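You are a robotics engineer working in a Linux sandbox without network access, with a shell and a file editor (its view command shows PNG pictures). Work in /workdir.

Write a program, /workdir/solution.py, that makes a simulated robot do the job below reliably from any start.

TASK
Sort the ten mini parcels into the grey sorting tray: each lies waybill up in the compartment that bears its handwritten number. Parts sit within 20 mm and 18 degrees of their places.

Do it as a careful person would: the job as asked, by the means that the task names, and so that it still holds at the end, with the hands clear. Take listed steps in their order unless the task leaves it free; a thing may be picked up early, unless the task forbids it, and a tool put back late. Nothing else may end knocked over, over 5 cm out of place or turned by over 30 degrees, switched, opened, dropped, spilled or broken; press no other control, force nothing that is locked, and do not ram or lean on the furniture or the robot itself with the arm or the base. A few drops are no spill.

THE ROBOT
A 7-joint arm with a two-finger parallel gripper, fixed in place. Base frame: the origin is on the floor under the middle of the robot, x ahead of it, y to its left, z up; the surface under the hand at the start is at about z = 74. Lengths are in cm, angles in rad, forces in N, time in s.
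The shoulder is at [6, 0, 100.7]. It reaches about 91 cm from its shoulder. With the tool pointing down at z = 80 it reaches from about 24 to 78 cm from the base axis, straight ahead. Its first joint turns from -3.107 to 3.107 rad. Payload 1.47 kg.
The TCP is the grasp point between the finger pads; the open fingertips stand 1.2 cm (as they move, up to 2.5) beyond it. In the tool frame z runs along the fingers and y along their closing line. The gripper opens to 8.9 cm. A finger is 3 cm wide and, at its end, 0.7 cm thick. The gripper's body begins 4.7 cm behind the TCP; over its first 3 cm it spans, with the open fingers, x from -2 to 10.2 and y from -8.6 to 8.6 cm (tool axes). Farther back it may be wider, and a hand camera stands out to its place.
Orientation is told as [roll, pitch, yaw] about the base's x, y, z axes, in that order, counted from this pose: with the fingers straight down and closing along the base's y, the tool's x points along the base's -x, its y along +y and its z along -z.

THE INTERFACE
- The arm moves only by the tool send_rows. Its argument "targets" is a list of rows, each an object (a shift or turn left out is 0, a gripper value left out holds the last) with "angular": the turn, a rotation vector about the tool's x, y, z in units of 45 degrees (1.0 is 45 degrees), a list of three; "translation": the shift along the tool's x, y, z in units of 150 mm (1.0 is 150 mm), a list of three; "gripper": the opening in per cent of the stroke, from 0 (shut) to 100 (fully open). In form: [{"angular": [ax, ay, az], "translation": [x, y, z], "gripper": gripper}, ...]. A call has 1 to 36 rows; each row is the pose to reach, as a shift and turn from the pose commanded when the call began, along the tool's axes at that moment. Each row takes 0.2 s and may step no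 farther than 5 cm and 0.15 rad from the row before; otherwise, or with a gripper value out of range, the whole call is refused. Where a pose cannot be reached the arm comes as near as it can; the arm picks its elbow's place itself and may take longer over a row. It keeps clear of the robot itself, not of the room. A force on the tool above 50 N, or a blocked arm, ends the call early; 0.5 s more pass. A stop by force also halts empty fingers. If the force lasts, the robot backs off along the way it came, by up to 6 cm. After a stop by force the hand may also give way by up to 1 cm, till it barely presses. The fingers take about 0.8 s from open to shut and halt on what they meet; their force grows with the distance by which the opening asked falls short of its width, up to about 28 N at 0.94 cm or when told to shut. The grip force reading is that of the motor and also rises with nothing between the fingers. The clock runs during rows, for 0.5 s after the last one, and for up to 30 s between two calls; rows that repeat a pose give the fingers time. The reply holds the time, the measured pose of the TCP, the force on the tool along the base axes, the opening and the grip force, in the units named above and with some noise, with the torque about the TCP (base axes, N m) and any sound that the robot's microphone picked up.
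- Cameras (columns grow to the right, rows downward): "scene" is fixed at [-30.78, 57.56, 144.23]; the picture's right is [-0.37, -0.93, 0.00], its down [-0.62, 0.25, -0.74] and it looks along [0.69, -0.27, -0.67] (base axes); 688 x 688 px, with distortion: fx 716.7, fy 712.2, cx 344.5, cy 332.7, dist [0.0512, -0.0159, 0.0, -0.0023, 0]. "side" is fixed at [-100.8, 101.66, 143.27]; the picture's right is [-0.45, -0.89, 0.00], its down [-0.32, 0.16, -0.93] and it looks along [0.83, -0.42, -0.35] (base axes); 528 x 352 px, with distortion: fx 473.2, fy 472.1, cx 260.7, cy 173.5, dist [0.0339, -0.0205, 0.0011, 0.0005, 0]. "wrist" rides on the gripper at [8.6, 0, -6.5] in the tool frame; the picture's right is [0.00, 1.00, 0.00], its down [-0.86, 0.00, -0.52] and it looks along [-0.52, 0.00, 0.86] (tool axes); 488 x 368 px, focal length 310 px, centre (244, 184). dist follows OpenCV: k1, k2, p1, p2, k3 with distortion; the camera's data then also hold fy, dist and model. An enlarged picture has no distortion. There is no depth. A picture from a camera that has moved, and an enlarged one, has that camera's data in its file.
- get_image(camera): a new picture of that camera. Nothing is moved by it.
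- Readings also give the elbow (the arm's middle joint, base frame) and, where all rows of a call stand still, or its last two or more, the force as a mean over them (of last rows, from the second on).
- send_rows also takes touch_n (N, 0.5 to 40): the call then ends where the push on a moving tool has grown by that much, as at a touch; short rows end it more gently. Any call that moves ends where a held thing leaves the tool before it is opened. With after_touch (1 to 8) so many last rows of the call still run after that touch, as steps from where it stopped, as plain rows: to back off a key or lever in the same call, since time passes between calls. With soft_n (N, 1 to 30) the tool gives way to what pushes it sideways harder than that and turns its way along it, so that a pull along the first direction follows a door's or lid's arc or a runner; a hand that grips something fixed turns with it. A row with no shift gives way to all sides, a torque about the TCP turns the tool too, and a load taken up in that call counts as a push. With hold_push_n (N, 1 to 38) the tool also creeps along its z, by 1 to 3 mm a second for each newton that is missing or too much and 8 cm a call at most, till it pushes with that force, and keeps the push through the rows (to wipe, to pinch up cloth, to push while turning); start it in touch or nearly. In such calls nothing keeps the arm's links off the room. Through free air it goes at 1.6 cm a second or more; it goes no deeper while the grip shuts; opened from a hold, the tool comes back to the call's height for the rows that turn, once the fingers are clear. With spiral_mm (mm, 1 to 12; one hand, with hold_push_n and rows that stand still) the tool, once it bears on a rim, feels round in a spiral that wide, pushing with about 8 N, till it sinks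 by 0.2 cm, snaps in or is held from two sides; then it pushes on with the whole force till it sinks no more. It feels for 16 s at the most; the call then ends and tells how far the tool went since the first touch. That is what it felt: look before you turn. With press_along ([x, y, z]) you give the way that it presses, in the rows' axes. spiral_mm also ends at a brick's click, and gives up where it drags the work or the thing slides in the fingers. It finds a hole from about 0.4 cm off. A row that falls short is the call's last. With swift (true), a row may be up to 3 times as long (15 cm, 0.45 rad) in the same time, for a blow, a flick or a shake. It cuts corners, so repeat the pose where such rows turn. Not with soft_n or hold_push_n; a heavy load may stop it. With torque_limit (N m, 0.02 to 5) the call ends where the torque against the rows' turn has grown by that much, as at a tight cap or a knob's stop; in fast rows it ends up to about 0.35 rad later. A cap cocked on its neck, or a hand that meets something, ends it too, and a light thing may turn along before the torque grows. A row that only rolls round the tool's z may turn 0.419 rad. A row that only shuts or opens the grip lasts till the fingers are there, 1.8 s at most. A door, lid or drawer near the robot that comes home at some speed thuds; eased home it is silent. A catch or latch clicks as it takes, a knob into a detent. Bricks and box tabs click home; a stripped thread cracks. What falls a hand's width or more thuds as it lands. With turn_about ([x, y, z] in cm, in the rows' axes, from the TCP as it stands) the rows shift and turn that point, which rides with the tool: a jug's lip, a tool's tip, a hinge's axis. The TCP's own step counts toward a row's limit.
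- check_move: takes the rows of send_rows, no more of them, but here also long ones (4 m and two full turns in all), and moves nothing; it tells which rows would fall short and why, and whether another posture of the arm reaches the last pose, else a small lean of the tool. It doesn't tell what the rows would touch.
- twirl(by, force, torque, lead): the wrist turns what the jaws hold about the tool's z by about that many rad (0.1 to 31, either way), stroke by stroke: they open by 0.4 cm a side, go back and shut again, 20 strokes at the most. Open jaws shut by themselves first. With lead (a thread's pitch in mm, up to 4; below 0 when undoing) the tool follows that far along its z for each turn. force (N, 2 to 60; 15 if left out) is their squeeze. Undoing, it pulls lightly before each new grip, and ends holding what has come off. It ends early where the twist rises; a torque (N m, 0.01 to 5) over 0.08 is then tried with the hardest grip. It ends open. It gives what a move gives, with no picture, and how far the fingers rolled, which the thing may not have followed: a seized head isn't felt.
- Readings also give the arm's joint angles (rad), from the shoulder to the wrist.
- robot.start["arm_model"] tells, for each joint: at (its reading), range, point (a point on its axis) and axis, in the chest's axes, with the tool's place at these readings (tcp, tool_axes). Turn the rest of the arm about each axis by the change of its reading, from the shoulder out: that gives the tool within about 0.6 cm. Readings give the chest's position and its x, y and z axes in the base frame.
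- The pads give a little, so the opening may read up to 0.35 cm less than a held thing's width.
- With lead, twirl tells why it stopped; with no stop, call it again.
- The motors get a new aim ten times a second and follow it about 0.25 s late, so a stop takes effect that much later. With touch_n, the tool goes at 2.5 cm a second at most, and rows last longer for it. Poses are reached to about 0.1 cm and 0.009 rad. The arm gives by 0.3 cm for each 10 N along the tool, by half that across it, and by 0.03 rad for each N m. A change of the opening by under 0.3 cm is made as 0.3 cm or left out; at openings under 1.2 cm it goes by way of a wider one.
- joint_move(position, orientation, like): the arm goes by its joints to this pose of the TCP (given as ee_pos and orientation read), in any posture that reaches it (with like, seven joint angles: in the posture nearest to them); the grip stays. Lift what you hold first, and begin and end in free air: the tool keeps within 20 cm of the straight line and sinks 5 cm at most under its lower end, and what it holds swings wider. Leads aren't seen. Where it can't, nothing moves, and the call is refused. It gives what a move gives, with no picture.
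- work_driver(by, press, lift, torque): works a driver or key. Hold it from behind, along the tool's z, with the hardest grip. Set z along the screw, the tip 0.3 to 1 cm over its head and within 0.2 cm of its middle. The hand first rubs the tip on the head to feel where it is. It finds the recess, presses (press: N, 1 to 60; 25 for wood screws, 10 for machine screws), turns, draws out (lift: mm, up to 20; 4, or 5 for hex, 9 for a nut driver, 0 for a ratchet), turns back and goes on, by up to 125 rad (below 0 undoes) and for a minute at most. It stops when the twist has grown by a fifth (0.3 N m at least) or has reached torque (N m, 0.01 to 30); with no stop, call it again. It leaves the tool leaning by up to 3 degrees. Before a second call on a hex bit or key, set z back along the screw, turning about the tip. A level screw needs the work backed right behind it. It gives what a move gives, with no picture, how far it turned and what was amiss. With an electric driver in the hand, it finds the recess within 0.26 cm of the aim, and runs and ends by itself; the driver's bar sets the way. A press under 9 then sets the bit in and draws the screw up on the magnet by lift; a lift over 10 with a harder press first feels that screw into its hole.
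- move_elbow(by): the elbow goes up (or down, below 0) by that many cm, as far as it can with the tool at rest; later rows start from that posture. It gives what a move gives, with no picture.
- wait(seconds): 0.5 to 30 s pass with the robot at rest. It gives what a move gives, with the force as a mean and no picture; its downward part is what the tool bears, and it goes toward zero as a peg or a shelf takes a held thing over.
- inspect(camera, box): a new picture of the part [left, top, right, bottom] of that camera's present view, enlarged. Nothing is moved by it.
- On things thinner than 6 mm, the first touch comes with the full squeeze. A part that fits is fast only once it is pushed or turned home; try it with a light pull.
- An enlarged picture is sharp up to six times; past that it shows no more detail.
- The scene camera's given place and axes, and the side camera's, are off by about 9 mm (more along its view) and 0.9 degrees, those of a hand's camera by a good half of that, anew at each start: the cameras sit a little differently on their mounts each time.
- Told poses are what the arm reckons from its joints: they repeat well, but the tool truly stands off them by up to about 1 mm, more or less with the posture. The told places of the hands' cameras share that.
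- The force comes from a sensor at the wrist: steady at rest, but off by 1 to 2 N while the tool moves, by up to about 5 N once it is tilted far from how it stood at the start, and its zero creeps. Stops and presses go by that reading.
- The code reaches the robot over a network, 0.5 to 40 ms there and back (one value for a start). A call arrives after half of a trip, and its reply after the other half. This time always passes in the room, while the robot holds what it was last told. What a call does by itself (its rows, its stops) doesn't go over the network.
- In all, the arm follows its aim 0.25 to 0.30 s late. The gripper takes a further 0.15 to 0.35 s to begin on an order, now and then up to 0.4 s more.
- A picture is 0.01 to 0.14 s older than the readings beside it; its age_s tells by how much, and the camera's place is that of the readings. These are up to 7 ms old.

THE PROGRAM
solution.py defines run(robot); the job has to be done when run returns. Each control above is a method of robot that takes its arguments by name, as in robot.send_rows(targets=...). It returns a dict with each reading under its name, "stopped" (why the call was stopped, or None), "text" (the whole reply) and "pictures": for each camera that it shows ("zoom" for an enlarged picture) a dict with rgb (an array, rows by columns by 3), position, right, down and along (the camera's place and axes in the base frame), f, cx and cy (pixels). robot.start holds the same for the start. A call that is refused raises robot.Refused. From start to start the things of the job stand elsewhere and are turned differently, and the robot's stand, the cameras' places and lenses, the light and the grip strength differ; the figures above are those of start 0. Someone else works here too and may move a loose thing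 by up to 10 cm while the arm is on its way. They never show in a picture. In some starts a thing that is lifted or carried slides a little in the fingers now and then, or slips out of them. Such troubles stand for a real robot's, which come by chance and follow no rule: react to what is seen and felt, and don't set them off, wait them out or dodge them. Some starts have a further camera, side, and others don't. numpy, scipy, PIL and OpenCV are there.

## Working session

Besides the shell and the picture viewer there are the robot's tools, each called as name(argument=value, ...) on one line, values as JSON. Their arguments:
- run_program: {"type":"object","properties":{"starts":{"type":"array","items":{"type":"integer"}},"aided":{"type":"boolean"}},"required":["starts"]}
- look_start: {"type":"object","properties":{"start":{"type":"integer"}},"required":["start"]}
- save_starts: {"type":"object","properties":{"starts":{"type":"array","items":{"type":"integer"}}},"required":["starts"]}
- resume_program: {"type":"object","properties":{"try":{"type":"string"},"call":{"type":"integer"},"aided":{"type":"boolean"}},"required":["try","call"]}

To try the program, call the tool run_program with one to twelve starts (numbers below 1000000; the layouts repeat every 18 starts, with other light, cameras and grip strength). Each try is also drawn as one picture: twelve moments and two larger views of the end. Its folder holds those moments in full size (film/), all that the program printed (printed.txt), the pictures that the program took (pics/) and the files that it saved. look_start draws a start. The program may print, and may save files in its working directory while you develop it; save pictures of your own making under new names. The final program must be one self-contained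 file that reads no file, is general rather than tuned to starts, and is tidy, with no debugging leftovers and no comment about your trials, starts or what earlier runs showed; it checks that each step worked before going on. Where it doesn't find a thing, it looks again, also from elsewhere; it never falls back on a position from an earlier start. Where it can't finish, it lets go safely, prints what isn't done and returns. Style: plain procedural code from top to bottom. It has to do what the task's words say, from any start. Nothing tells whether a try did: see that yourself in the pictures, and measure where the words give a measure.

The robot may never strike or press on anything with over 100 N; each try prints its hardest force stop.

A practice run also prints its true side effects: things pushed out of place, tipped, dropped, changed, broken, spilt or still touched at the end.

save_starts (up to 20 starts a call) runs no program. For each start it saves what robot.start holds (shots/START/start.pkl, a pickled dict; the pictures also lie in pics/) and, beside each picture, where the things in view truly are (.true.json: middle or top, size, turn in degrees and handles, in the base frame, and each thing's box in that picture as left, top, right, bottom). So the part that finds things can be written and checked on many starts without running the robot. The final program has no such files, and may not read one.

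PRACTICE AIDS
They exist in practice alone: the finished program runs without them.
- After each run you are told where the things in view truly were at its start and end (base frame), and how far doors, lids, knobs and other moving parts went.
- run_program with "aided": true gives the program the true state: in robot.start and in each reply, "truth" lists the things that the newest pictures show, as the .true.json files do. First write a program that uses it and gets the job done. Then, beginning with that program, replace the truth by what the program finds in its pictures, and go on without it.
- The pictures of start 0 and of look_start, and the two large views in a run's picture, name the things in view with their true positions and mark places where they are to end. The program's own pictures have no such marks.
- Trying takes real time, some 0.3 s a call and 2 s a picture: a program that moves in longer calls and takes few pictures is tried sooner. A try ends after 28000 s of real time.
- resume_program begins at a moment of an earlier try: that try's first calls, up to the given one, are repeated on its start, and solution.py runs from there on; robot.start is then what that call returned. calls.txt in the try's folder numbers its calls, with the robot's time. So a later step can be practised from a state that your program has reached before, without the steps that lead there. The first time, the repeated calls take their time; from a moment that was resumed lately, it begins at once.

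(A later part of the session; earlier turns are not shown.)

```bash
cd /workdir; cat > dev/p1_head.py <<'EOF'
"""Sort ten mini parcels into the tray: waybill up, each on its handwritten number.

Lengths are in cm, angles in rad. A pose is a 4 x 4 matrix in the base frame. A box has a
pose (of its middle) and a size; a parcel's x is its length and its z leaves the waybill.
All that is known of the robot and the room is kept in one record, s.
"""
import itertools
from types import SimpleNamespace as Record

import cv2
import numpy as np
from scipy import ndimage, optimize
from scipy.spatial.transform import Rotation

TABLE_Z = 74.0                            # nominal; measured on the tray's foot
TRAY_HEIGHT, TRAY_FLOOR = 1.9, 0.3
PARCEL_COUNT = 10
STROKE = 8.9
CAMERA_MAST = np.array([-12.0, 12.0])     # on the robot's own stand
UP = np.array([0.0, 0.0, 1.0])
TOOL_DOWN = np.diag([-1.0, 1.0, -1.0])
CORNERS = np.array(list(itertools.product((-0.5, 0.5), repeat=3)))


class Trouble(Exception):
    """A step did not work out; the text tells which."""


# ---------------------------------------------------------------- geometry

def frame(axes=np.eye(3), origin=(0, 0, 0)):
    axes, origin = np.asarray(axes, float), np.asarray(origin, float)
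    pose = np.zeros(np.broadcast_shapes(axes.shape[:-2], origin.shape[:-1]) + (4, 4))
    pose[..., :3, :3], pose[..., :3, 3], pose[..., 3, 3] = axes, origin, 1
    return pose


def turn(vector):
    return Rotation.from_rotvec(vector).as_matrix()


def nudge(step):
    """The pose for a shift and a rotation vector, given as six numbers."""
    return frame(turn(step[3:6]), step[:3])


def raised(pose, height):
    return frame(origin=height * UP) @ pose


def placed(pose, points):
    return points @ np.swapaxes(pose[..., :3, :3], -1, -2) + pose[..., None, :3, 3]


def local(pose, points):
    return (points - pose[:3, 3]) @ pose[:3, :3]


def unit(vector):
    return vector / np.maximum(np.linalg.norm(vector, axis=-1, keepdims=True), 1e-9)


def wrapped(angle):
    return (angle + np.pi) % (2 * np.pi) - np.pi


def make_box(pose, size):
    return Record(pose=np.array(pose, float), size=np.array(size, float))


def corners(box):
    return placed(box.pose, CORNERS * box.size)


def box_distance(box, points):
    """Signed distance of points from a box."""
    over = np.abs(local(box.pose, points)) - box.size / 2
    return np.linalg.norm(np.maximum(over, 0), axis=-1) + np.minimum(over.max(-1), 0)


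def apart(a, b):
    """Distance and angle between two poses."""
    return (np.linalg.norm(a[:3, 3] - b[:3, 3]),
            Rotation.from_matrix(a[:3, :3].T @ b[:3, :3]).magnitude())


EOF
cat > dev/p2_arm.py <<'EOF'
# ---------------------------------------------------------------- the arm's model

def read_arm(start):
    model = start["arm_model"]
    chest = frame(np.transpose(start["chest axes"]), start["chest position"])
    axes = unit(np.array(model["axis"]) @ chest[:3, :3].T)
    tool = frame(Rotation.from_matrix(np.transpose(model["tool_axes"])).as_matrix(), model["tcp"])
    low, high = np.transpose(model["range"])
    return Record(at=np.array(model["at"]), low=low, high=high, axes=axes, tool=chest @ tool,
                  points=placed(chest, np.array(model["point"])),
                  cross=np.array([np.cross(np.eye(3), axis) for axis in axes]))


def forward(arm, joints):
    """Tool poses, joint places and joint axes for rows of joint angles."""
    rot, shift = np.tile(np.eye(3), (len(joints), 1, 1)), 0
    angles = (joints - arm.at).T[:, :, None, None]
    points, axes = [], []
    for point, axis, cross, angle in zip(arm.points, arm.axes, arm.cross, angles):
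        points.append(rot @ point + shift)
        axes.append(rot @ axis)
        rot = rot @ (np.eye(3) + np.sin(angle) * cross + (1 - np.cos(angle)) * (cross @ cross))
        shift = points[-1] - rot @ point
    return frame(rot, shift) @ arm.tool, np.stack(points, 1), np.stack(axes, 1)


def solve(arm, joints, goals, steps):
    """Reach the goals with the least joint motion, as the arm does; also tells which got there."""
    for step in range(steps + 1):
        tool, points, axes = forward(arm, joints)
        twist = Rotation.from_matrix(goals[:, :3, :3] @ tool[:, :3, :3].transpose(0, 2, 1))
        error = np.hstack([(goals - tool)[:, :3, 3] / 30, twist.as_rotvec()])
        if step == steps:
            return joints, np.abs(error).max(1) < 0.004
        lever = np.cross(axes, tool[:, None, :3, 3] - points) / 30
        columns = np.concatenate([lever, axes], 2)
        for _ in range(2):
            normal = columns.transpose(0, 2, 1) @ columns + 2e-4 * np.eye(6)
            change = (columns @ np.linalg.solve(normal, error[..., None]))[..., 0]
            change *= 0.5 / np.maximum(np.abs(change).max(1, keepdims=True), 0.5)
            stuck = ((joints >= arm.high) & (change > 0)) | ((joints <= arm.low) & (change < 0))
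            if not stuck.any():
                break
            columns = columns * ~stuck[..., None]
        joints = np.clip(joints + change, arm.low, arm.high)


def postures(arm, goals):
    """Elbow-up postures for the goals: which goal each is for, and its joint angles."""
    wrist = goals[:, :3, 3] - 24 * goals[:, :3, 2] - arm.points[0]
    bearing = np.arctan2(wrist[:, 1], wrist[:, 0])
    roll = wrapped(bearing - np.arctan2(goals[:, 0, 1], -goals[:, 1, 1]) * 1.0)
    seeds = np.tile([0, 0.2, 0, 1.8, 0, 1.1, 0], (len(goals), 1))
    seeds[:, 0], seeds[:, 6] = bearing, roll
    seam = np.flatnonzero(np.abs(roll) > 2.4)
    other = seeds[seam].copy()
    other[:, 6] -= 2 * np.pi * np.sign(roll[seam])
    which = np.r_[np.arange(len(goals)), seam]
    seeds = np.clip(np.vstack([seeds, other]), arm.low, arm.high)
    for _ in range(4):
        seeds = solve(arm, seeds, goals[which], 3)[0]
        seeds[:, 0] += 0.6 * seeds[:, 2] * np.cos(seeds[:, 1])
        seeds[:, 2] *= 0.4
    joints, reached = solve(arm, seeds, goals[which], 12)
    return which[reached], joints[reached]


def strain(arm, joints):
    """How awkward a posture is: elbow swung out, arm stretched or a joint near its end."""
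    room = np.minimum(joints - arm.low, arm.high - joints)
    return (2 * np.abs(np.sin(joints[..., 1]) * np.sin(joints[..., 2]))
            + np.maximum(0.75 - joints[..., 3], 0) * 3
            + np.maximum(0.25 - room, 0).sum(-1) * 3)


def fingertip(gap):
    """How far the fingertips stand beyond the TCP."""
    return np.interp(gap, [3.7, 5.3, 6.4, 7.7, STROKE], [2.5, 2.3, 2.1, 1.7, 1.2])


def hand_balls(gap):
    """The hand as balls (x, y, z, radius) in the tool frame, the fingers' ones first."""
    y, tip = gap / 2, fingertip(gap)
    half = [(x, y + 0.35, tip - z, 0.35) for x in (-1.25, 0, 1.25) for z in (0.35, 1.5, 2.6, 3.7)]
    half += [(0, y + 0.7, tip - z, 0.6) for z in (1.4, 2.5, 3.6)]
    elbow = np.array([0, 4.9 + 0.33 * gap, tip - 6.2 - 0.2 * gap, 0.9])
    knuckle = np.array([0, y + 1.0, tip - 4.6, 0.9])
    half += [knuckle + (elbow - knuckle) * k for k in (0, 0.33, 0.67, 1)]
    half += [(0, 3.0, -7.0, 2.3), (0, 2.5, -10.5, 3.0), (0, 1.5, -14, 3.8)]
    middle = [(0, 0, -7.0, 2.4), (0, 0, -17, 5.0), (0, 0, -22, 4.5), (0, 0, -26, 4.5),
              (-4.0, 0, -10, 2.6), (9.0, 0, -7.6, 2.3), (6.0, 0, -11, 1.5)]
    return np.vstack([half, np.array(half) * [1, -1, 1, 1], middle])


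def arm_balls(arm, joints):
    """Tool poses, and the arm's links as ball middles and radii."""
    tool, points, axes = forward(arm, joints)
    elbow, wrist = points[:, 3], points[:, 4]
    middles = [(points[:, 1] + points[:, 2]) / 2, points[:, 2], elbow, wrist - 26 * axes[:, 4],
               wrist - 17 * axes[:, 4], wrist - 9 * axes[:, 4], wrist + 2.5 * axes[:, 5],
               wrist - 2.5 * axes[:, 5], (wrist + points[:, 6]) / 2 - 4 * axes[:, 6]]
    return tool, np.stack(middles, 1), np.array([6.5, 7, 7, 6, 6, 6, 5.5, 5.5, 5])


def room_clearance(s, middles, radii, boxes):
    """Least distance of each set of balls from the table, the walls and the boxes.

    All sides of the table but the robot's count as walls."""
    x, y, z = np.moveaxis(local(s.table.pose, middles), -1, 0)
    length, depth, thickness = s.table.size
    free = np.minimum(length / 2 - np.abs(x), depth / 2 - y) - s.wall_margin
    free = np.minimum(free, z - thickness / 2)
    for box in boxes:
        near = np.abs(middles - box.pose[:3, 3]).max(-1) < box.size.max() / 2 + radii + 5
        free[near] = np.minimum(free[near], box_distance(box, middles[near]))
    return (free - radii).min(-1)


def hand_clearance(s, tools, gap, boxes):
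    balls = hand_balls(gap)
    return room_clearance(s, placed(tools, balls[:, :3]), balls[:, 3], boxes)


def arm_clearance(s, joints, boxes):
    """Least distance of the links from the room, and of links and hand from the robot's stand."""
    tool, middles, radii = arm_balls(s.arm, joints)
    mast = np.linalg.norm(middles[..., :2] - CAMERA_MAST, axis=-1) - radii - 3.5
    balls = hand_balls(STROKE)
    ends = np.concatenate([placed(tool, balls[:, :3]), middles[:, 5:]], 1)
    reach = np.linalg.norm(ends[..., :2] - s.arm.points[0, :2], axis=-1)
    column = reach - np.r_[balls[:, 3], radii[5:]] - 9
    return np.minimum.reduce([room_clearance(s, middles, radii, boxes), mast.min(1), column.min(1)])


def obstacles(s, but=None):
    return [box for box in [s.tray] + s.parcels if box is not None and box is not but]


EOF
cat > dev/p3_move.py <<'EOF'
# ---------------------------------------------------------------- moving

def note(s, reply):
    """Keep the readings of a reply."""
    axes = Rotation.from_euler("xyz", reply["orientation"]).as_matrix() @ TOOL_DOWN
    s.tool, s.joints = frame(axes, reply["ee_pos"]), np.array(reply["joint angles"])
    s.gap, s.stopped = reply["finger_gap"], reply["stopped"]
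    return reply


def between(a, b, step, angle):
    """Evenly spaced poses from a (left out) to b."""
    shift = b[:3, 3] - a[:3, 3]
    twist = Rotation.from_matrix(b[:3, :3] @ a[:3, :3].T).as_rotvec()
    count = max(1, np.linalg.norm(shift) / step, np.linalg.norm(twist) / angle)
    parts = np.linspace(0, 1, int(np.ceil(count)) + 1)[1:, None]
    return frame(turn(parts * twist) @ a[:3, :3], a[:3, 3] + parts * shift)


def follow(s, poses, step=3.0, angle=0.12, **options):
    """Take the tool along straight lines through the poses; False if the arm was stopped."""
    ends = [s.tool] + list(poses)
    path = np.concatenate([between(a, b, step, angle) for a, b in zip(ends, ends[1:])])
    for part in np.array_split(path, int(np.ceil(len(path) / 36))):
        rows = [{"translation": (move[:3, 3] / 15).tolist(),
                 "angular": (Rotation.from_matrix(move[:3, :3]).as_rotvec() * 4 / np.pi).tolist()}
                for move in np.linalg.inv(s.tool) @ part]
        note(s, s.robot.send_rows(targets=rows, **options))
        distance, twist = apart(s.tool, part[-1])
        if s.stopped or distance > 0.8 or twist > 0.06:
            return False
    return True


def set_grip(s, gap):
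    note(s, s.robot.send_rows(targets=[{"gripper": float(np.clip(100 * gap / STROKE, 0, 100))}]))


def joint_way(s, goal):
    """Postures that lead the empty hand to a goal posture clear of everything, or None."""
    boxes, shares = obstacles(s), np.linspace(0, 1, 21)[:, None]

    def clearance(joints):
        tools = forward(s.arm, joints)[0]
        return np.minimum(hand_clearance(s, tools, s.gap, boxes), arm_clearance(s, joints, boxes))

    ends = clearance(np.array([s.joints, goal])) - 0.2
    needed = np.minimum(np.minimum(ends[0] + 8 * shares, ends[1] + 8 * (1 - shares)), 2.5)[:, 0]
    if (clearance(s.joints + shares * (goal - s.joints)) >= needed).all():
        return [goal]
    rng = np.random.default_rng(0)
    for spread in (0.15, 0.3, 0.5):
        detours = rng.normal(0, spread, (60, 7)) * [1, 1, 0.3, 1, 0.6, 1, 1]
        for detour in sorted(detours, key=np.linalg.norm):
            vias = [np.clip(s.joints + k * (goal - s.joints) + detour, s.arm.low, s.arm.high)
                    for k in (0.15, 0.85)]
            knots = np.array([s.joints, *vias, goal])
            line = [np.interp(shares[:, 0], [0, 0.2, 0.8, 1], column) for column in knots.T]
            if (clearance(np.transpose(line)) >= needed).all():
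                return vias + [goal]
    return None


def travel(s, goal):
    """Go to a posture by the joints; False if there is no way."""
    way = joint_way(s, goal)
    for joints in way or []:
        tool = forward(s.arm, joints[None])[0][0]
        angles = Rotation.from_matrix(tool[:3, :3] @ TOOL_DOWN).as_euler("xyz")
        try:
            note(s, s.robot.joint_move(position=tool[:3, 3].tolist(), orientation=angles.tolist(),
                                       like=joints.tolist()))
        except s.robot.Refused:
            return False
        if s.stopped:
            raise Trouble(f"the arm was stopped on its way: {s.stopped}")
    return way is not None


def aim_camera(s, target, eyes):
    """Look at the target from about the first of the eye places that the arm can take."""
    eyes = np.array(eyes)
    spins = np.arange(12) * np.pi / 6
    along = np.repeat(unit(target - eyes), len(spins), 0)
    level = np.tile(np.c_[np.cos(spins), np.sin(spins), 0 * spins], (len(eyes), 1))
    right = unit(np.cross(level, along))
    cameras = frame(np.stack([right, np.cross(along, right), along], 2),
                    np.repeat(eyes, len(spins), 0))
    tools = cameras @ np.linalg.inv(s.mount)
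    boxes = obstacles(s)
    usable = np.flatnonzero((hand_clearance(s, tools, s.gap, boxes) > 2.5)
                            & (tools[:, 2, 2] < -0.6))
    if not len(usable):
        return False
    which, joints = postures(s.arm, tools[usable])
    which = usable[which]
    cost = (np.abs(joints - s.joints).max(1) + strain(s.arm, joints) + 4 * tools[which, 2, 2]
            + 3 * (which // len(spins)))
    clear = arm_clearance(s, joints, boxes) > 2.5
    return any(travel(s, joints[k]) for k in [k for k in np.argsort(cost) if clear[k]][:4])


EOF
cat > viz/t1.py <<'EOF'
import sys; sys.path.insert(0,'/workdir')
import pickle, numpy as np
exec(open('dev/p1_head.py').read()+open('dev/p2_arm.py').read())
np.set_printoptions(precision=2,suppress=True,linewidth=150)
st=pickle.load(open('shots/0/start.pkl','rb')); arm=read_arm(st)
G=np.array([frame(turn([0,0,a])@TOOL_DOWN,[40,30,80]) for a in np.arange(-3,3.2,0.6)])
import time; t=time.time(); w,j=postures(arm,G); print(time.time()-t)
for a,b in zip(w,j): print(a,b,wrapped(np.arctan2(30,34)-(-3+0.6*a)-np.pi).round(2))
# colours
import cv2
for s in range(0,18):
    d=pickle.load(open(f'shots/{s}/start.pkl','rb'))
    out=[]
    for c in ('scene','wrist'):
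        im=cv2.GaussianBlur(d['pictures'][c]['rgb'].astype('f4'),(0,0),1.5)+4
        a=np.log(im[...,0]/im[...,1]); b=np.log(im[...,2]/im[...,1])
        g=(a+b<-0.4)&(a<-0.2); br=(a>0.15)&(b<-0.3)&(b>-0.75); ye=(b<-0.9); n=(abs(a)<0.2)&(abs(b)<0.13)&(im[...,1]>60)
        out+= [np.array([np.median(a[m]),np.median(b[m])]) if m.sum()>50 else np.zeros(2) for m in (g,br,ye,n)]
    print(s,*out)
EOF
python3 viz/t1.py
```

```text
0.009672880172729492
0 [ 0.72  0.22 -0.    2.3   0.    0.62  0.58] 0.58
1 [ 0.72  0.22 -0.    2.3   0.    0.62 -0.02] -0.02
2 [ 0.72  0.22 -0.    2.3   0.    0.62 -0.62] -0.62
3 [ 0.72  0.22 -0.    2.3   0.    0.62 -1.22] -1.22
4 [ 0.72  0.22 -0.    2.3   0.    0.62 -1.82] -1.82
5 [ 0.72  0.22 -0.    2.3   0.    0.62 -2.42] -2.42
6 [ 0.72  0.22 -0.    2.3   0.    0.62 -3.02] -3.02
7 [ 0.72  0.22 -0.    2.3   0.    0.62  2.66] 2.66
8 [ 0.72  0.22 -0.    2.3   0.    0.62  2.06] 2.06
9 [0.72 0.22 0.   2.3  0.   0.62 1.46] 1.46
10 [0.72 0.22 0.   2.3  0.   0.62 0.86] 0.86
5 [ 2.04  1.14 -1.5   2.19  1.25  1.27  3.05] -2.42
6 [ 1.42  0.29 -0.69  2.29  0.31  0.64  3.04] -3.02
7 [-0.45  0.6   1.2   2.25 -0.8   0.83 -3.05] 2.66
0 [0. 0.] [ 0.22 -0.44] [ 0.2  -0.93] [ 0.01 -0.02] [-0.29 -0.12] [ 0.2  -0.38] [ 0.12 -0.92] [-0.06  0.02]
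1 [-0.32 -0.09] [ 0.18 -0.39] [ 0.09 -0.92] [-0.11  0.05] [-0.3  -0.11] [ 0.2  -0.37] [ 0.12 -0.92] [-0.06  0.06]
2 [-0.33 -0.08] [ 0.17 -0.37] [ 0.08 -0.92] [-0.1   0.07] [-0.3 -0.1] [ 0.18 -0.38] [ 0.13 -0.93] [-0.05  0.05]
3 [-0.27 -0.14] [ 0.17 -0.41] [ 0.14 -0.92] [-0.05  0.01] [-0.31 -0.11] [ 0.18 -0.41] [ 0.09 -0.93] [-0.08  0.06]
4 [-0.28 -0.15] [ 0.18 -0.42] [ 0.1  -0.93] [-0.08 -0.  ] [-0.28 -0.15] [ 0.2  -0.43] [ 0.12 -0.95] [-0.06  0.  ]
5 [-0.27 -0.15] [ 0.18 -0.38] [ 0.13 -0.92] [-0.04  0.  ] [-0.29 -0.13] [ 0.17 -0.4 ] [ 0.12 -0.94] [-0.06  0.04]
6 [-0.37 -0.05] [ 0.15 -0.39] [0. 0.] [-0.14  0.1 ] [-0.4  -0.04] [0. 0.] [0. 0.] [-0.18  0.11]
7 [-0.27 -0.13] [ 0.19 -0.4 ] [ 0.14 -0.93] [-0.03  0.02] [-0.29 -0.13] [ 0.17 -0.39] [ 0.12 -0.94] [-0.06  0.01]
8 [-0.27 -0.15] [ 0.17 -0.37] [ 0.13 -0.93] [-0.05 -0.01] [-0.26 -0.17] [ 0.18 -0.4 ] [ 0.14 -0.94] [-0.05 -0.03]
9 [-0.32 -0.1 ] [ 0.17 -0.38] [ 0.09 -0.91] [-0.1   0.05] [-0.31 -0.11] [ 0.18 -0.4 ] [ 0.1  -0.92] [-0.09  0.05]
10 [-0.32 -0.1 ] [ 0.17 -0.37] [ 0.09 -0.92] [-0.08  0.04] [-0.35 -0.09] [ 0.15 -0.4 ] [ 0.05 -0.92] [-0.13  0.06]
11 [-0.27 -0.13] [ 0.19 -0.36] [ 0.16 -0.92] [-0.03  0.04] [-0.29 -0.13] [ 0.17 -0.34] [ 0.12 -0.93] [-0.05  0.04]
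12 [-0.27 -0.15] [ 0.18 -0.41] [ 0.12 -0.92] [-0.05  0.  ] [-0.26 -0.15] [ 0.19 -0.39] [ 0.14 -0.94] [-0.04 -0.01]
13 [-0.3  -0.12] [ 0.17 -0.36] [ 0.1  -0.92] [-0.07  0.03] [-0.26 -0.14] [ 0.21 -0.39] [ 0.16 -0.93] [-0.03  0.01]
14 [-0.29 -0.13] [ 0.18 -0.38] [ 0.11 -0.93] [-0.08  0.02] [-0.32 -0.1 ] [ 0.17 -0.4 ] [ 0.08 -0.93] [-0.1   0.06]
15 [-0.32 -0.09] [ 0.17 -0.34] [0. 0.] [-0.09  0.06] [-0.32 -0.09] [ 0.19 -0.39] [ 0.1  -0.93] [-0.09  0.07]
16 [-0.33 -0.09] [ 0.16 -0.39] [ 0.07 -0.92] [-0.11  0.06] [-0.33 -0.09] [ 0.17 -0.4 ] [ 0.08 -0.92] [-0.1   0.06]
17 [-0.3  -0.12] [ 0.17 -0.4 ] [ 0.1  -0.92] [-0.09  0.04] [-0.32 -0.09] [ 0.18 -0.39] [ 0.09 -0.92] [-0.09  0.06]
```

```bash
cd /workdir; sed -i 's/ -goals\[:, 1, 1\]) \* 1.0)/ -goals[:, 1, 1]))/' dev/p2_arm.py; cat > dev/collect.py <<'EOF'
import pickle
def cam_pose(p):
    return frame(Rotation.from_matrix(np.c_[p['right'],p['down'],p['along']]).as_matrix(),p['position'])
def run(robot):
    s=Record(robot=robot,arm=read_arm(robot.start),tray=None,parcels=[],wall_margin=1.0)
    note(s,robot.start)
    s.mount=np.linalg.inv(s.tool)@cam_pose(robot.start['pictures']['wrist'])
    p=robot.start['pictures']['scene']
    X,Y=np.meshgrid(np.arange(-60,110,.5),np.arange(-110,110,.5),indexing='ij')
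    c=local(cam_pose(p),np.stack([X,Y,0*X+74],-1)); x,y=c[...,0]/c[...,2],c[...,1]/c[...,2]; r=np.minimum(x*x+y*y,1); g=1+p['dist'][0]*r+p['dist'][1]*r*r
    im=cv2.remap(cv2.GaussianBlur(p['rgb'].astype('f4'),(0,0),1.5),(x*g*p['f']+p['cx']).astype('f4'),(y*g*p['fy']+p['cy']).astype('f4'),1)+4
    a=np.log(im[...,0]/im[...,1]); b=np.log(im[...,2]/im[...,1])
    m=ndimage.binary_opening((a+b<-0.28)&(a<-0.12)&(c[...,2]>10),iterations=2)
    lab,n=ndimage.label(m); sz=np.bincount(lab.ravel()); sz[0]=0; m=sz[lab]>0.1*sz.max()
    (cx,cy),(w,h),ang=cv2.minAreaRect(np.c_[X[m],Y[m]].astype('f4')); ang=np.radians(ang)
    if w<h: w,h,ang=h,w,ang+np.pi/2
    if (turn(ang*UP)[:2,1]@[cx-6,cy])<0: ang+=np.pi
    s.table=make_box(frame(turn(ang*UP),[cx,cy,73]),[w,h,2]); print('table',np.round([cx,cy,w,h,np.degrees(wrapped(ang))],1))
    out=[]
    def shot(tag):
        note(s,robot.wait(seconds=0.5)); out.append((tag,s.tool,s.gap,robot.get_image(camera='wrist')['pictures']['wrist']))
    for k,u in enumerate(np.linspace(-1,1,7)):
        tgt=placed(s.table.pose,np.array([[u*(w/2-14),0,1]]))[0]
        eyes=placed(s.table.pose,np.array([[u*(w/2-14)*f,v,hh] for f,v,hh in [(0.95,(-12,2)[k%2],36),(0.8,-10,34),(0.6,-14,32)]]))
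        ok=aim_camera(s,tgt,eyes); print(k,ok,s.joints,s.tool[:3,2].round(2)); shot('survey')
    tgt=s.table.pose[:3,3]+[0,0,1]
    for e in ([-18,-10,30],[0,-20,30],[18,-10,30],[0,2,34]):
        ok=aim_camera(s,tgt,placed(s.table.pose,np.array([e]))); print(e,ok,s.joints,s.tool[:3,2].round(2)); shot('tray')
    pickle.dump((s.table.pose,s.table.size,robot.start,out),open('data.pkl','wb'))
EOF
cat dev/p1_head.py dev/p2_arm.py dev/p3_move.py dev/collect.py > solution.py
```

```text
(no output)
```

run_program(starts=[0,1,2,6,12,14], aided=true)

```text
start 0: the program ran to its end; ended at 33 s after 33 calls; force stops 0; side effects: none; picture: runs/006_start0/film.png
truly, at the start (base frame, cm): 
truly, at the end (base frame, cm): 
table [ 48.1  22.6 104.7  40.  -45. ]
0 True [ 0.969  0.037  0.197  1.881  0.251  1.344 -2.588] [-0.27 -0.   -0.96]
1 True [ 0.696  0.22  -0.021  1.763  0.545  1.457 -2.068] [-0.5   0.25 -0.83]
2 True [ 0.567 -0.131 -0.094  2.089  0.361  1.382 -2.806] [-0.32  0.24 -0.92]
3 True [ 0.209  0.22  -0.014  1.74   0.49   1.435 -2.012] [-0.29  0.42 -0.86]
4 True [-0.175  0.11  -0.038  1.925  0.663  1.398 -2.63 ] [-0.06  0.63 -0.77]
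5 True [-0.133  0.524 -0.01   1.309  0.482  1.421 -1.813] [-0.02  0.46 -0.89]
6 True [-0.443  0.386 -0.031  1.688  0.981  1.131 -2.061] [ 0.46  0.6  -0.66]
[-18, -10, 30] True [ 6.720e-01 -3.840e-01  2.000e-03  2.459e+00  1.600e-02  8.870e-01
 -1.948e+00] [ 0.13  0.12 -0.98]
[0, -20, 30] True [ 1.361 -0.56  -0.946  2.344 -0.293  1.134 -3.053] [-0.06  0.17 -0.98]
[18, -10, 30] True [-0.166 -0.185 -0.023  2.503  1.14   0.96  -1.258] [ 0.33  0.7  -0.64]
[0, 2, 34] True [ 0.033 -0.042  0.187  2.149  0.597  1.037 -1.653] [-0.03  0.48 -0.88]

start 1: the program ran to its end; ended at 30 s after 32 calls; force stops 0; side effects: none; picture: runs/006_start1/film.png
truly, at the start (base frame, cm): 
truly, at the end (base frame, cm): 
table [ 33.2  32.6 103.   40.4 -42. ]
0 True [ 1.429  0.161  0.068  1.747  0.29   1.265 -2.278] [-0.28  0.   -0.96]
1 True [ 1.152  0.094 -0.117  1.95   0.646  1.225 -1.829] [-0.5   0.25 -0.83]
2 True [ 0.895 -0.337 -0.012  2.318  0.449  1.22  -2.471] [-0.33  0.24 -0.91]
3 True [ 0.6    0.143 -0.061  1.834  0.466  1.511 -2.176] [-0.48  0.22 -0.85]
4 True [ 0.141 -0.229 -0.01   2.239  0.529  1.37  -2.735] [-0.24  0.47 -0.85]
5 True [ 0.113  0.272 -0.031  1.648  0.431  1.491 -2.089] [-0.27  0.39 -0.88]
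6 True [-0.344 -0.157 -0.005  2.36   1.068  0.986 -2.105] [ 0.45  0.62 -0.65]
[-18, -10, 30] True [ 1.171 -0.138  0.042  2.161 -0.108  1.246 -1.897] [ 0.06 -0.16 -0.99]
[0, -20, 30] False [ 1.169 -0.138  0.042  2.161 -0.106  1.246 -1.897] [ 0.05 -0.16 -0.99]
[18, -10, 30] True [ 0.571 -0.459  0.017  2.508  0.072  0.955  1.599] [ 0.09  0.12 -0.99]
[0, 2, 34] True [ 1.114 -0.311  0.047  2.435 -0.592  0.932  1.484] [ 0.48 -0.04 -0.87]

start 2: the program ran to its end; ended at 31 s after 32 calls; force stops 0; side effects: none; picture: runs/006_start2/film.png
truly, at the start (base frame, cm): 
truly, at the end (base frame, cm): 
table [ 44.    0.7 104.1  41.7 -86.2]
0 True [ 0.897  0.087 -0.122  1.812  0.218  1.354 -2.436] [-0.22  0.07 -0.97]
1 True [ 0.244  0.066 -0.021  1.963  0.572  1.377 -2.049] [-0.31  0.47 -0.83]
2 True [ 0.082 -0.41   0.009  2.339  0.333  1.347 -2.655] [-0.14  0.3  -0.94]
3 True [-0.312 -0.098 -0.047  2.121  0.489  1.4   -2.07 ] [-0.05  0.52 -0.86]
4 True [-0.827 -0.314 -0.045  2.347  0.579  1.405 -2.717] [ 0.28  0.52 -0.8 ]
5 True [-0.813  0.119 -0.005  1.855  0.461  1.37  -2.   ] [ 0.21  0.41 -0.89]
6 True [-1.061  0.04  -0.223  2.103  0.908  1.241 -2.321] [ 0.7   0.25 -0.67]
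[-18, -10, 30] True [ 0.449 -0.176  0.007  2.203 -0.171  1.377 -2.107] [-0.15 -0.26 -0.95]
[0, -20, 30] False [ 0.447 -0.175  0.007  2.203 -0.169  1.377 -2.107] [-0.15 -0.26 -0.95]
[18, -10, 30] True [-0.19  -0.059 -0.232  2.086  0.168  1.459  2.145] [-0.23  0.3  -0.93]
[0, 2, 34] True [ 3.110e-01  1.780e-01 -2.000e-03  1.833e+00 -3.390e-01  1.606e+00
  2.461e+00] [-0.31 -0.45 -0.84]

start 6: the program ran to its end; ended at 38 s after 32 calls; force stops 0; side effects: none; picture: runs/006_start6/film.png
truly, at the start (base frame, cm): 
truly, at the end (base frame, cm): 
table [ 46.1   1.1 101.8  39.6 -83.9]
0 True [ 1.253 -0.323  0.056  2.525 -1.08   0.934  2.026] [ 0.76  0.06 -0.65]
1 True [ 0.827 -0.178  0.026  2.231 -0.536  1.061  1.634] [ 0.39 -0.23 -0.89]
2 True [ 0.798 -0.367  0.049  2.379 -0.548  1.358  2.677] [ 0.28 -0.47 -0.84]
3 True [ 3.930e-01 -1.000e-02  2.000e-03  2.025e+00 -4.890e-01  1.429e+00
  2.096e+00] [-0.05 -0.52 -0.85]
4 True [-0.089 -0.274 -0.005  2.21  -0.276  1.333  2.627] [-0.14 -0.25 -0.96]
5 True [-0.087 -0.035 -0.061  2.108 -0.658  1.124  1.717] [-0.04 -0.55 -0.83]
6 True [-0.305  0.061 -0.279  1.895 -0.325  1.162  2.189] [-0.13 -0.28 -0.95]
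[-18, -10, 30] True [ 0.414 -0.147  0.028  2.175 -0.178  1.351 -2.121] [-0.13 -0.26 -0.96]
[0, -20, 30] False [ 0.414 -0.147  0.028  2.175 -0.176  1.351 -2.121] [-0.13 -0.26 -0.96]
[18, -10, 30] True [-0.274 -0.265 -0.033  2.29   0.084  1.194  1.754] [-0.05  0.1  -0.99]
[0, 2, 34] True [ 0.365 -0.279  0.014  2.388 -0.592  1.086  1.703] [ 0.21 -0.45 -0.87]

start 12: the program ran to its end; ended at 35 s after 32 calls; force stops 0; side effects: none; picture: runs/006_start12/film.png
truly, at the start (base frame, cm): 
truly, at the end (base frame, cm): 
table [ 42.2  -7.9 101.1  40.6 -89.4]
0 True [ 0.63  -0.103  0.     2.018  0.171  1.372 -2.562] [-0.21  0.05 -0.98]
1 True [ 0.314  0.019 -0.302  2.004  0.511  1.48  -2.213] [-0.3   0.48 -0.82]
2 True [ 0.112 -0.375 -0.016  2.264  0.035  1.463 -3.056] [-0.21  0.02 -0.98]
3 True [-4.430e-01  1.990e-01  2.000e-03  1.740e+00  2.760e-01  1.705e+00
 -2.557e+00] [-0.31  0.45 -0.84]
4 True [-0.984 -0.161 -0.052  2.182  0.518  1.475 -2.838] [ 0.28  0.51 -0.82]
5 True [-0.93   0.262 -0.038  1.658  0.428  1.482 -2.105] [ 0.2   0.42 -0.89]
6 True [-1.136 -0.04  -0.232  2.236  1.056  1.011 -2.021] [ 0.76 -0.03 -0.64]
[-18, -10, 30] True [ 0.283 -0.274 -0.003  2.306 -0.227  1.381 -2.257] [-0.19 -0.28 -0.94]
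[0, -20, 30] False [ 2.830e-01 -2.740e-01 -2.000e-03  2.306e+00 -2.270e-01  1.379e+00
 -2.258e+00] [-0.18 -0.28 -0.94]
[18, -10, 30] True [-0.389 -0.024 -0.229  2.039  0.119  1.463  1.969] [-0.2   0.29 -0.94]
[0, 2, 34] True [-2.000e-03  5.800e-02  1.430e-01  1.991e+00 -4.150e-01  1.515e+00
  2.340e+00] [-0.31 -0.45 -0.84]

start 14: the program ran to its end; ended at 37 s after 35 calls; force stops 0; side effects: none; picture: runs/006_start14/film.png
truly, at the start (base frame, cm): sorting tray middle [45.3, 40.6, 74.9], turned -48.0 degrees; mini parcel middle [20.1, 52.6, 76.0], turned 120.0 degrees; mini parcel middle [14.0, 58.4, 76.5], turned 131.0 degrees; mini parcel middle [31.7, 60.0, 76.3], turned -54.0 degrees; mini parcel middle [29.6, 70.2, 76.1], turned 130.0 degrees; mini parcel middle [14.9, 72.5, 75.7], turned -11.0 degrees; mini parcel middle [51.0, 14.6, 75.9], turned -55.0 degrees; mini parcel middle [58.2, 5.9, 76.2], turned 145.0 degrees; mini parcel middle [61.5, 21.7, 76.4], turned 140.0 degrees; mini parcel middle [72.5, 20.3, 76.5], turned 157.0 degrees; mini parcel middle [73.0, 4.2, 75.7], turned -93.0 degrees
truly, at the end (base frame, cm): sorting tray middle [45.3, 40.6, 74.9], turned -48.0 degrees; mini parcel middle [20.1, 52.6, 76.0], turned 120.0 degrees; mini parcel middle [14.0, 58.4, 76.5], turned 131.0 degrees; mini parcel middle [31.7, 60.0, 76.3], turned -54.0 degrees; mini parcel middle [29.6, 70.2, 76.1], turned 130.0 degrees; mini parcel middle [14.9, 72.5, 75.7], turned -11.0 degrees; mini parcel middle [51.0, 14.6, 75.9], turned -55.0 degrees; mini parcel middle [58.2, 5.9, 76.2], turned 145.0 degrees; mini parcel middle [61.5, 21.7, 76.4], turned 140.0 degrees; mini parcel middle [72.5, 20.3, 76.5], turned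 157.0 degrees; mini parcel middle [73.0, 4.2, 75.7], turned -93.0 degrees
table [ 40.6  38.8 101.8  39.7 -49.8]
0 True [ 1.255  0.332  0.047  1.583  0.417  1.108 -2.051] [-0.32  0.24 -0.91]
1 True [ 0.972  0.522 -0.028  1.358  0.613  1.408 -1.805] [-0.51  0.25 -0.83]
2 True [ 0.902  0.033 -0.023  1.925  0.407  1.237 -2.442] [-0.3   0.22 -0.93]
3 True [ 0.583  0.483 -0.035  1.37   0.485  1.621 -2.11 ] [-0.49  0.23 -0.84]
4 True [ 0.45   0.087 -0.054  1.824  0.302  1.429 -2.848] [-0.28  0.2  -0.94]
5 True [ 0.138  0.478  0.003  1.361  0.443  1.548 -2.007] [-0.28  0.4  -0.88]
6 True [-0.122 -0.136 -0.063  2.34   1.103  0.826 -2.056] [ 0.47  0.59 -0.66]
[-18, -10, 30] True [ 1.    -0.037  0.086  2.098 -0.077  0.967 -1.484] [ 0.11  0.07 -0.99]
[0, -20, 30] True [ 0.637 -0.353 -0.005  2.478  0.508  0.911 -2.824] [-0.1   0.4  -0.91]
[18, -10, 30] True [-0.367  0.592  0.766  1.623  0.319  1.557 -3.032] [-0.61  0.45 -0.65]
[0, 2, 34] True [ 0.581  0.49  -0.028  1.41   0.478  1.576 -2.126] [-0.49  0.23 -0.84]
```

```bash
cd /workdir; cat > viz/t2.py <<'EOF'
import pickle, numpy as np, cv2
rows=[]
for s,idx in ((0,(0,1,3,5)),(6,(0,2,5,6))):
    tp,ts,st,out=pickle.load(open(f'runs/006_start{s}/data.pkl','rb'))
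    r1=[];r2=[]
    for i in idx:
        rgb=out[i][3]['rgb']; r1.append(rgb[...,::-1])
        im=cv2.GaussianBlur(rgb.astype('f4'),(0,0),0.8)+4
        a=np.log(im[...,0]/im[...,1]); b=np.log(im[...,2]/im[...,1]); L=np.log(im[...,1])
        g=(a+b<-0.28)&(a<-0.12); a=a-np.median(a[g])-0.27; b=b-np.median(b[g])-0.14; L=L-np.median(L[g])
        v=np.stack([128+L*170,128-(a+b+0.2)*400,100+(a-b)*200],-1).clip(0,255).astype('u1'); r2.append(v)
    rows+=[np.hstack(r1),np.hstack(r2)]
cv2.imwrite('viz/a.png',np.vstack(rows))
EOF
python3 viz/t2.py
```

```text
(no output)
```

View /workdir/viz/a.png

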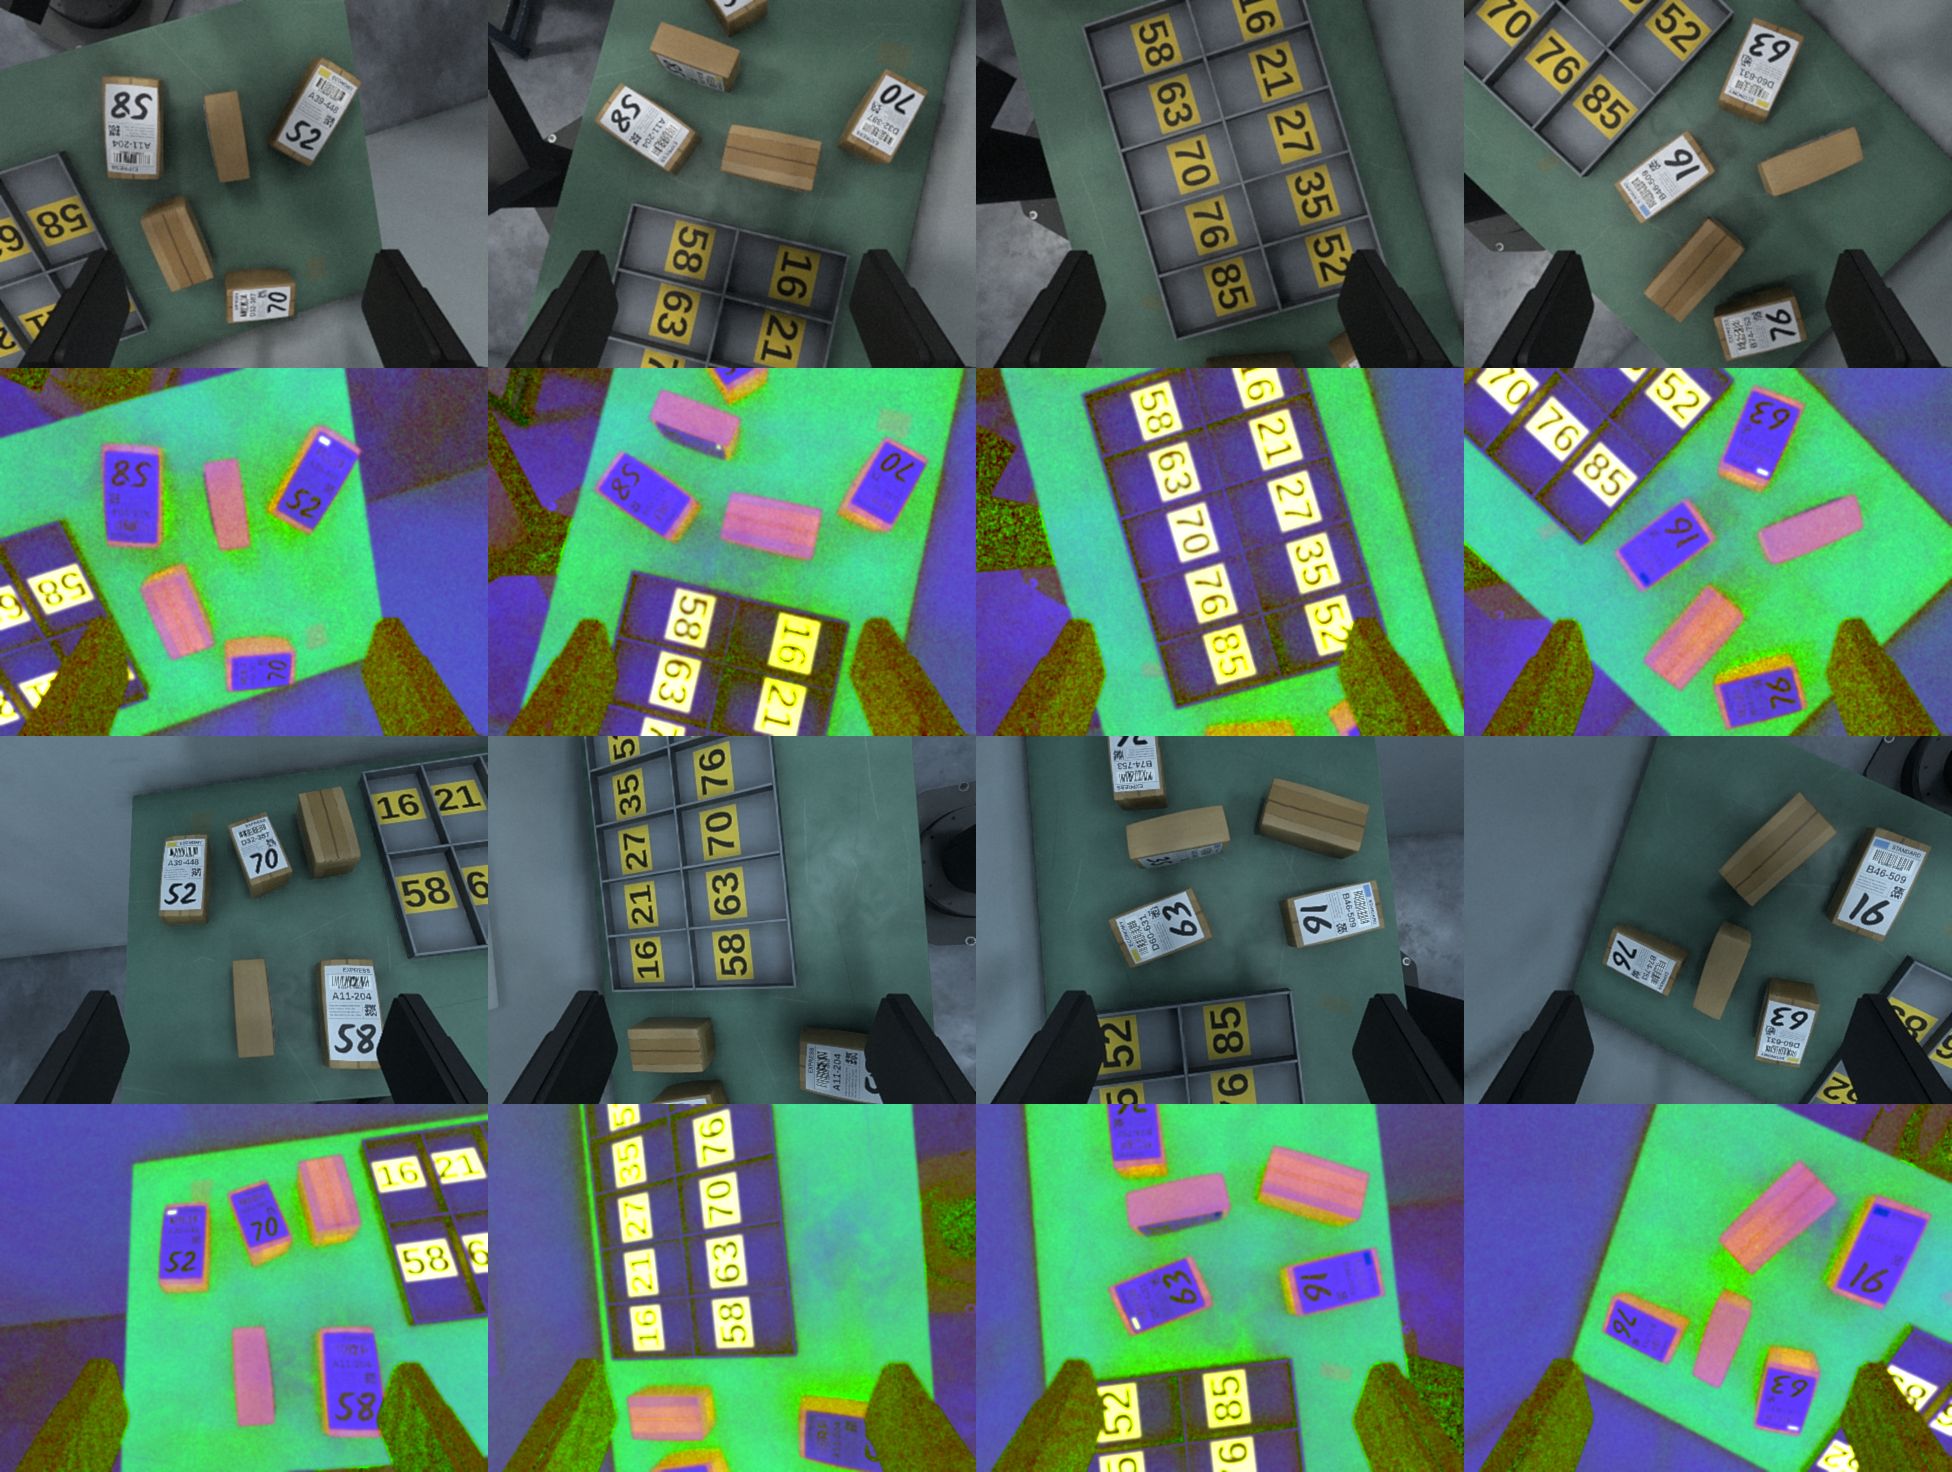

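```bash
cd /workdir; cat > viz/t3.py <<'EOF'
import pickle, numpy as np, cv2
pan=[];pan2=[]
for s in (0,1,6,12,14):
    tp,ts,st,out=pickle.load(open(f'runs/006_start{s}/data.pkl','rb'))
    A=[];B=[];LL=[];meds=[]
    for o in out:
        im=cv2.GaussianBlur(o[3]['rgb'].astype('f4'),(0,0),0.8)+4
        a=np.log(im[...,0]/im[...,1]); b=np.log(im[...,2]/im[...,1]); L=np.log(im[...,1])
        g=(a+b<-0.28)&(a<-0.12); meds.append([np.median(a[g]),np.median(b[g]),np.exp(np.median(L[g]))])
        A.append(a);B.append(b);LL.append(L)
    meds=np.array(meds); m=np.median(meds,0); print(s,m.round(2),meds.std(0).round(3),meds[:,2].round())
    a=np.array(A)-m[0]-0.27; b=np.array(B)-m[1]-0.14; L=np.array(LL)-np.log(m[2]); k=L>-0.8
    for (x,y,ry,P) in ((a,b,(-1.2,0.4),pan),(a-b,L,(-1.4,1.0),pan2)):
        rx=(-0.6,0.6) if P is pan else (-0.6,1.5)
        kk=k if P is pan else L>-2
        H=np.histogram2d(y[kk],x[kk],bins=(480,390),range=(ry,rx))[0]
        v=cv2.applyColorMap((np.log1p(H)/7*255).clip(0,255).astype('u1'),cv2.COLORMAP_INFERNO)
        for t in np.arange(-1.4,1.5,0.2):
            xx=int((t-rx[0])/(rx[1]-rx[0])*390); yy=int((t-ry[0])/(ry[1]-ry[0])*480)
            cv2.line(v,(xx,0),(xx,480),(90,90,90)); cv2.line(v,(0,yy),(390,yy),(90,90,90)); cv2.putText(v,f'{t:.1f}',(xx,475),0,.35,(255,255,255)); cv2.putText(v,f'{t:.1f}',(0,yy),0,.35,(255,255,255))
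        P.append(v)
cv2.imwrite('viz/a.png',np.vstack([np.hstack(pan),np.hstack(pan2)]))
EOF
python3 viz/t3.py
```

```text
0 [-0.26 -0.11 90.26] [5.000e-03 2.000e-03 4.426e+00] [88. 90. 87. 88. 98. 91. 86. 96. 94. 99. 86.]
1 [-0.27 -0.09 87.97] [4.000e-03 2.000e-03 3.835e+00] [86. 95. 88. 88. 84. 82. 85. 83. 90. 90. 92.]
6 [-3.800e-01 -3.000e-02  9.904e+01] [7.000e-03 2.000e-03 7.343e+00] [ 92.  85. 104. 101.  99.  92.  79.  96. 100. 102.  99.]
12 [-0.23 -0.14 95.72] [5.000e-03 2.000e-03 5.689e+00] [ 97.  91. 105.  90. 101.  89.  89. 101.  96. 102.  91.]
14 [-0.3  -0.09 81.14] [7.000e-03 3.000e-03 5.585e+00] [75. 85. 84. 81. 84. 77. 75. 80. 79. 96. 84.]
```

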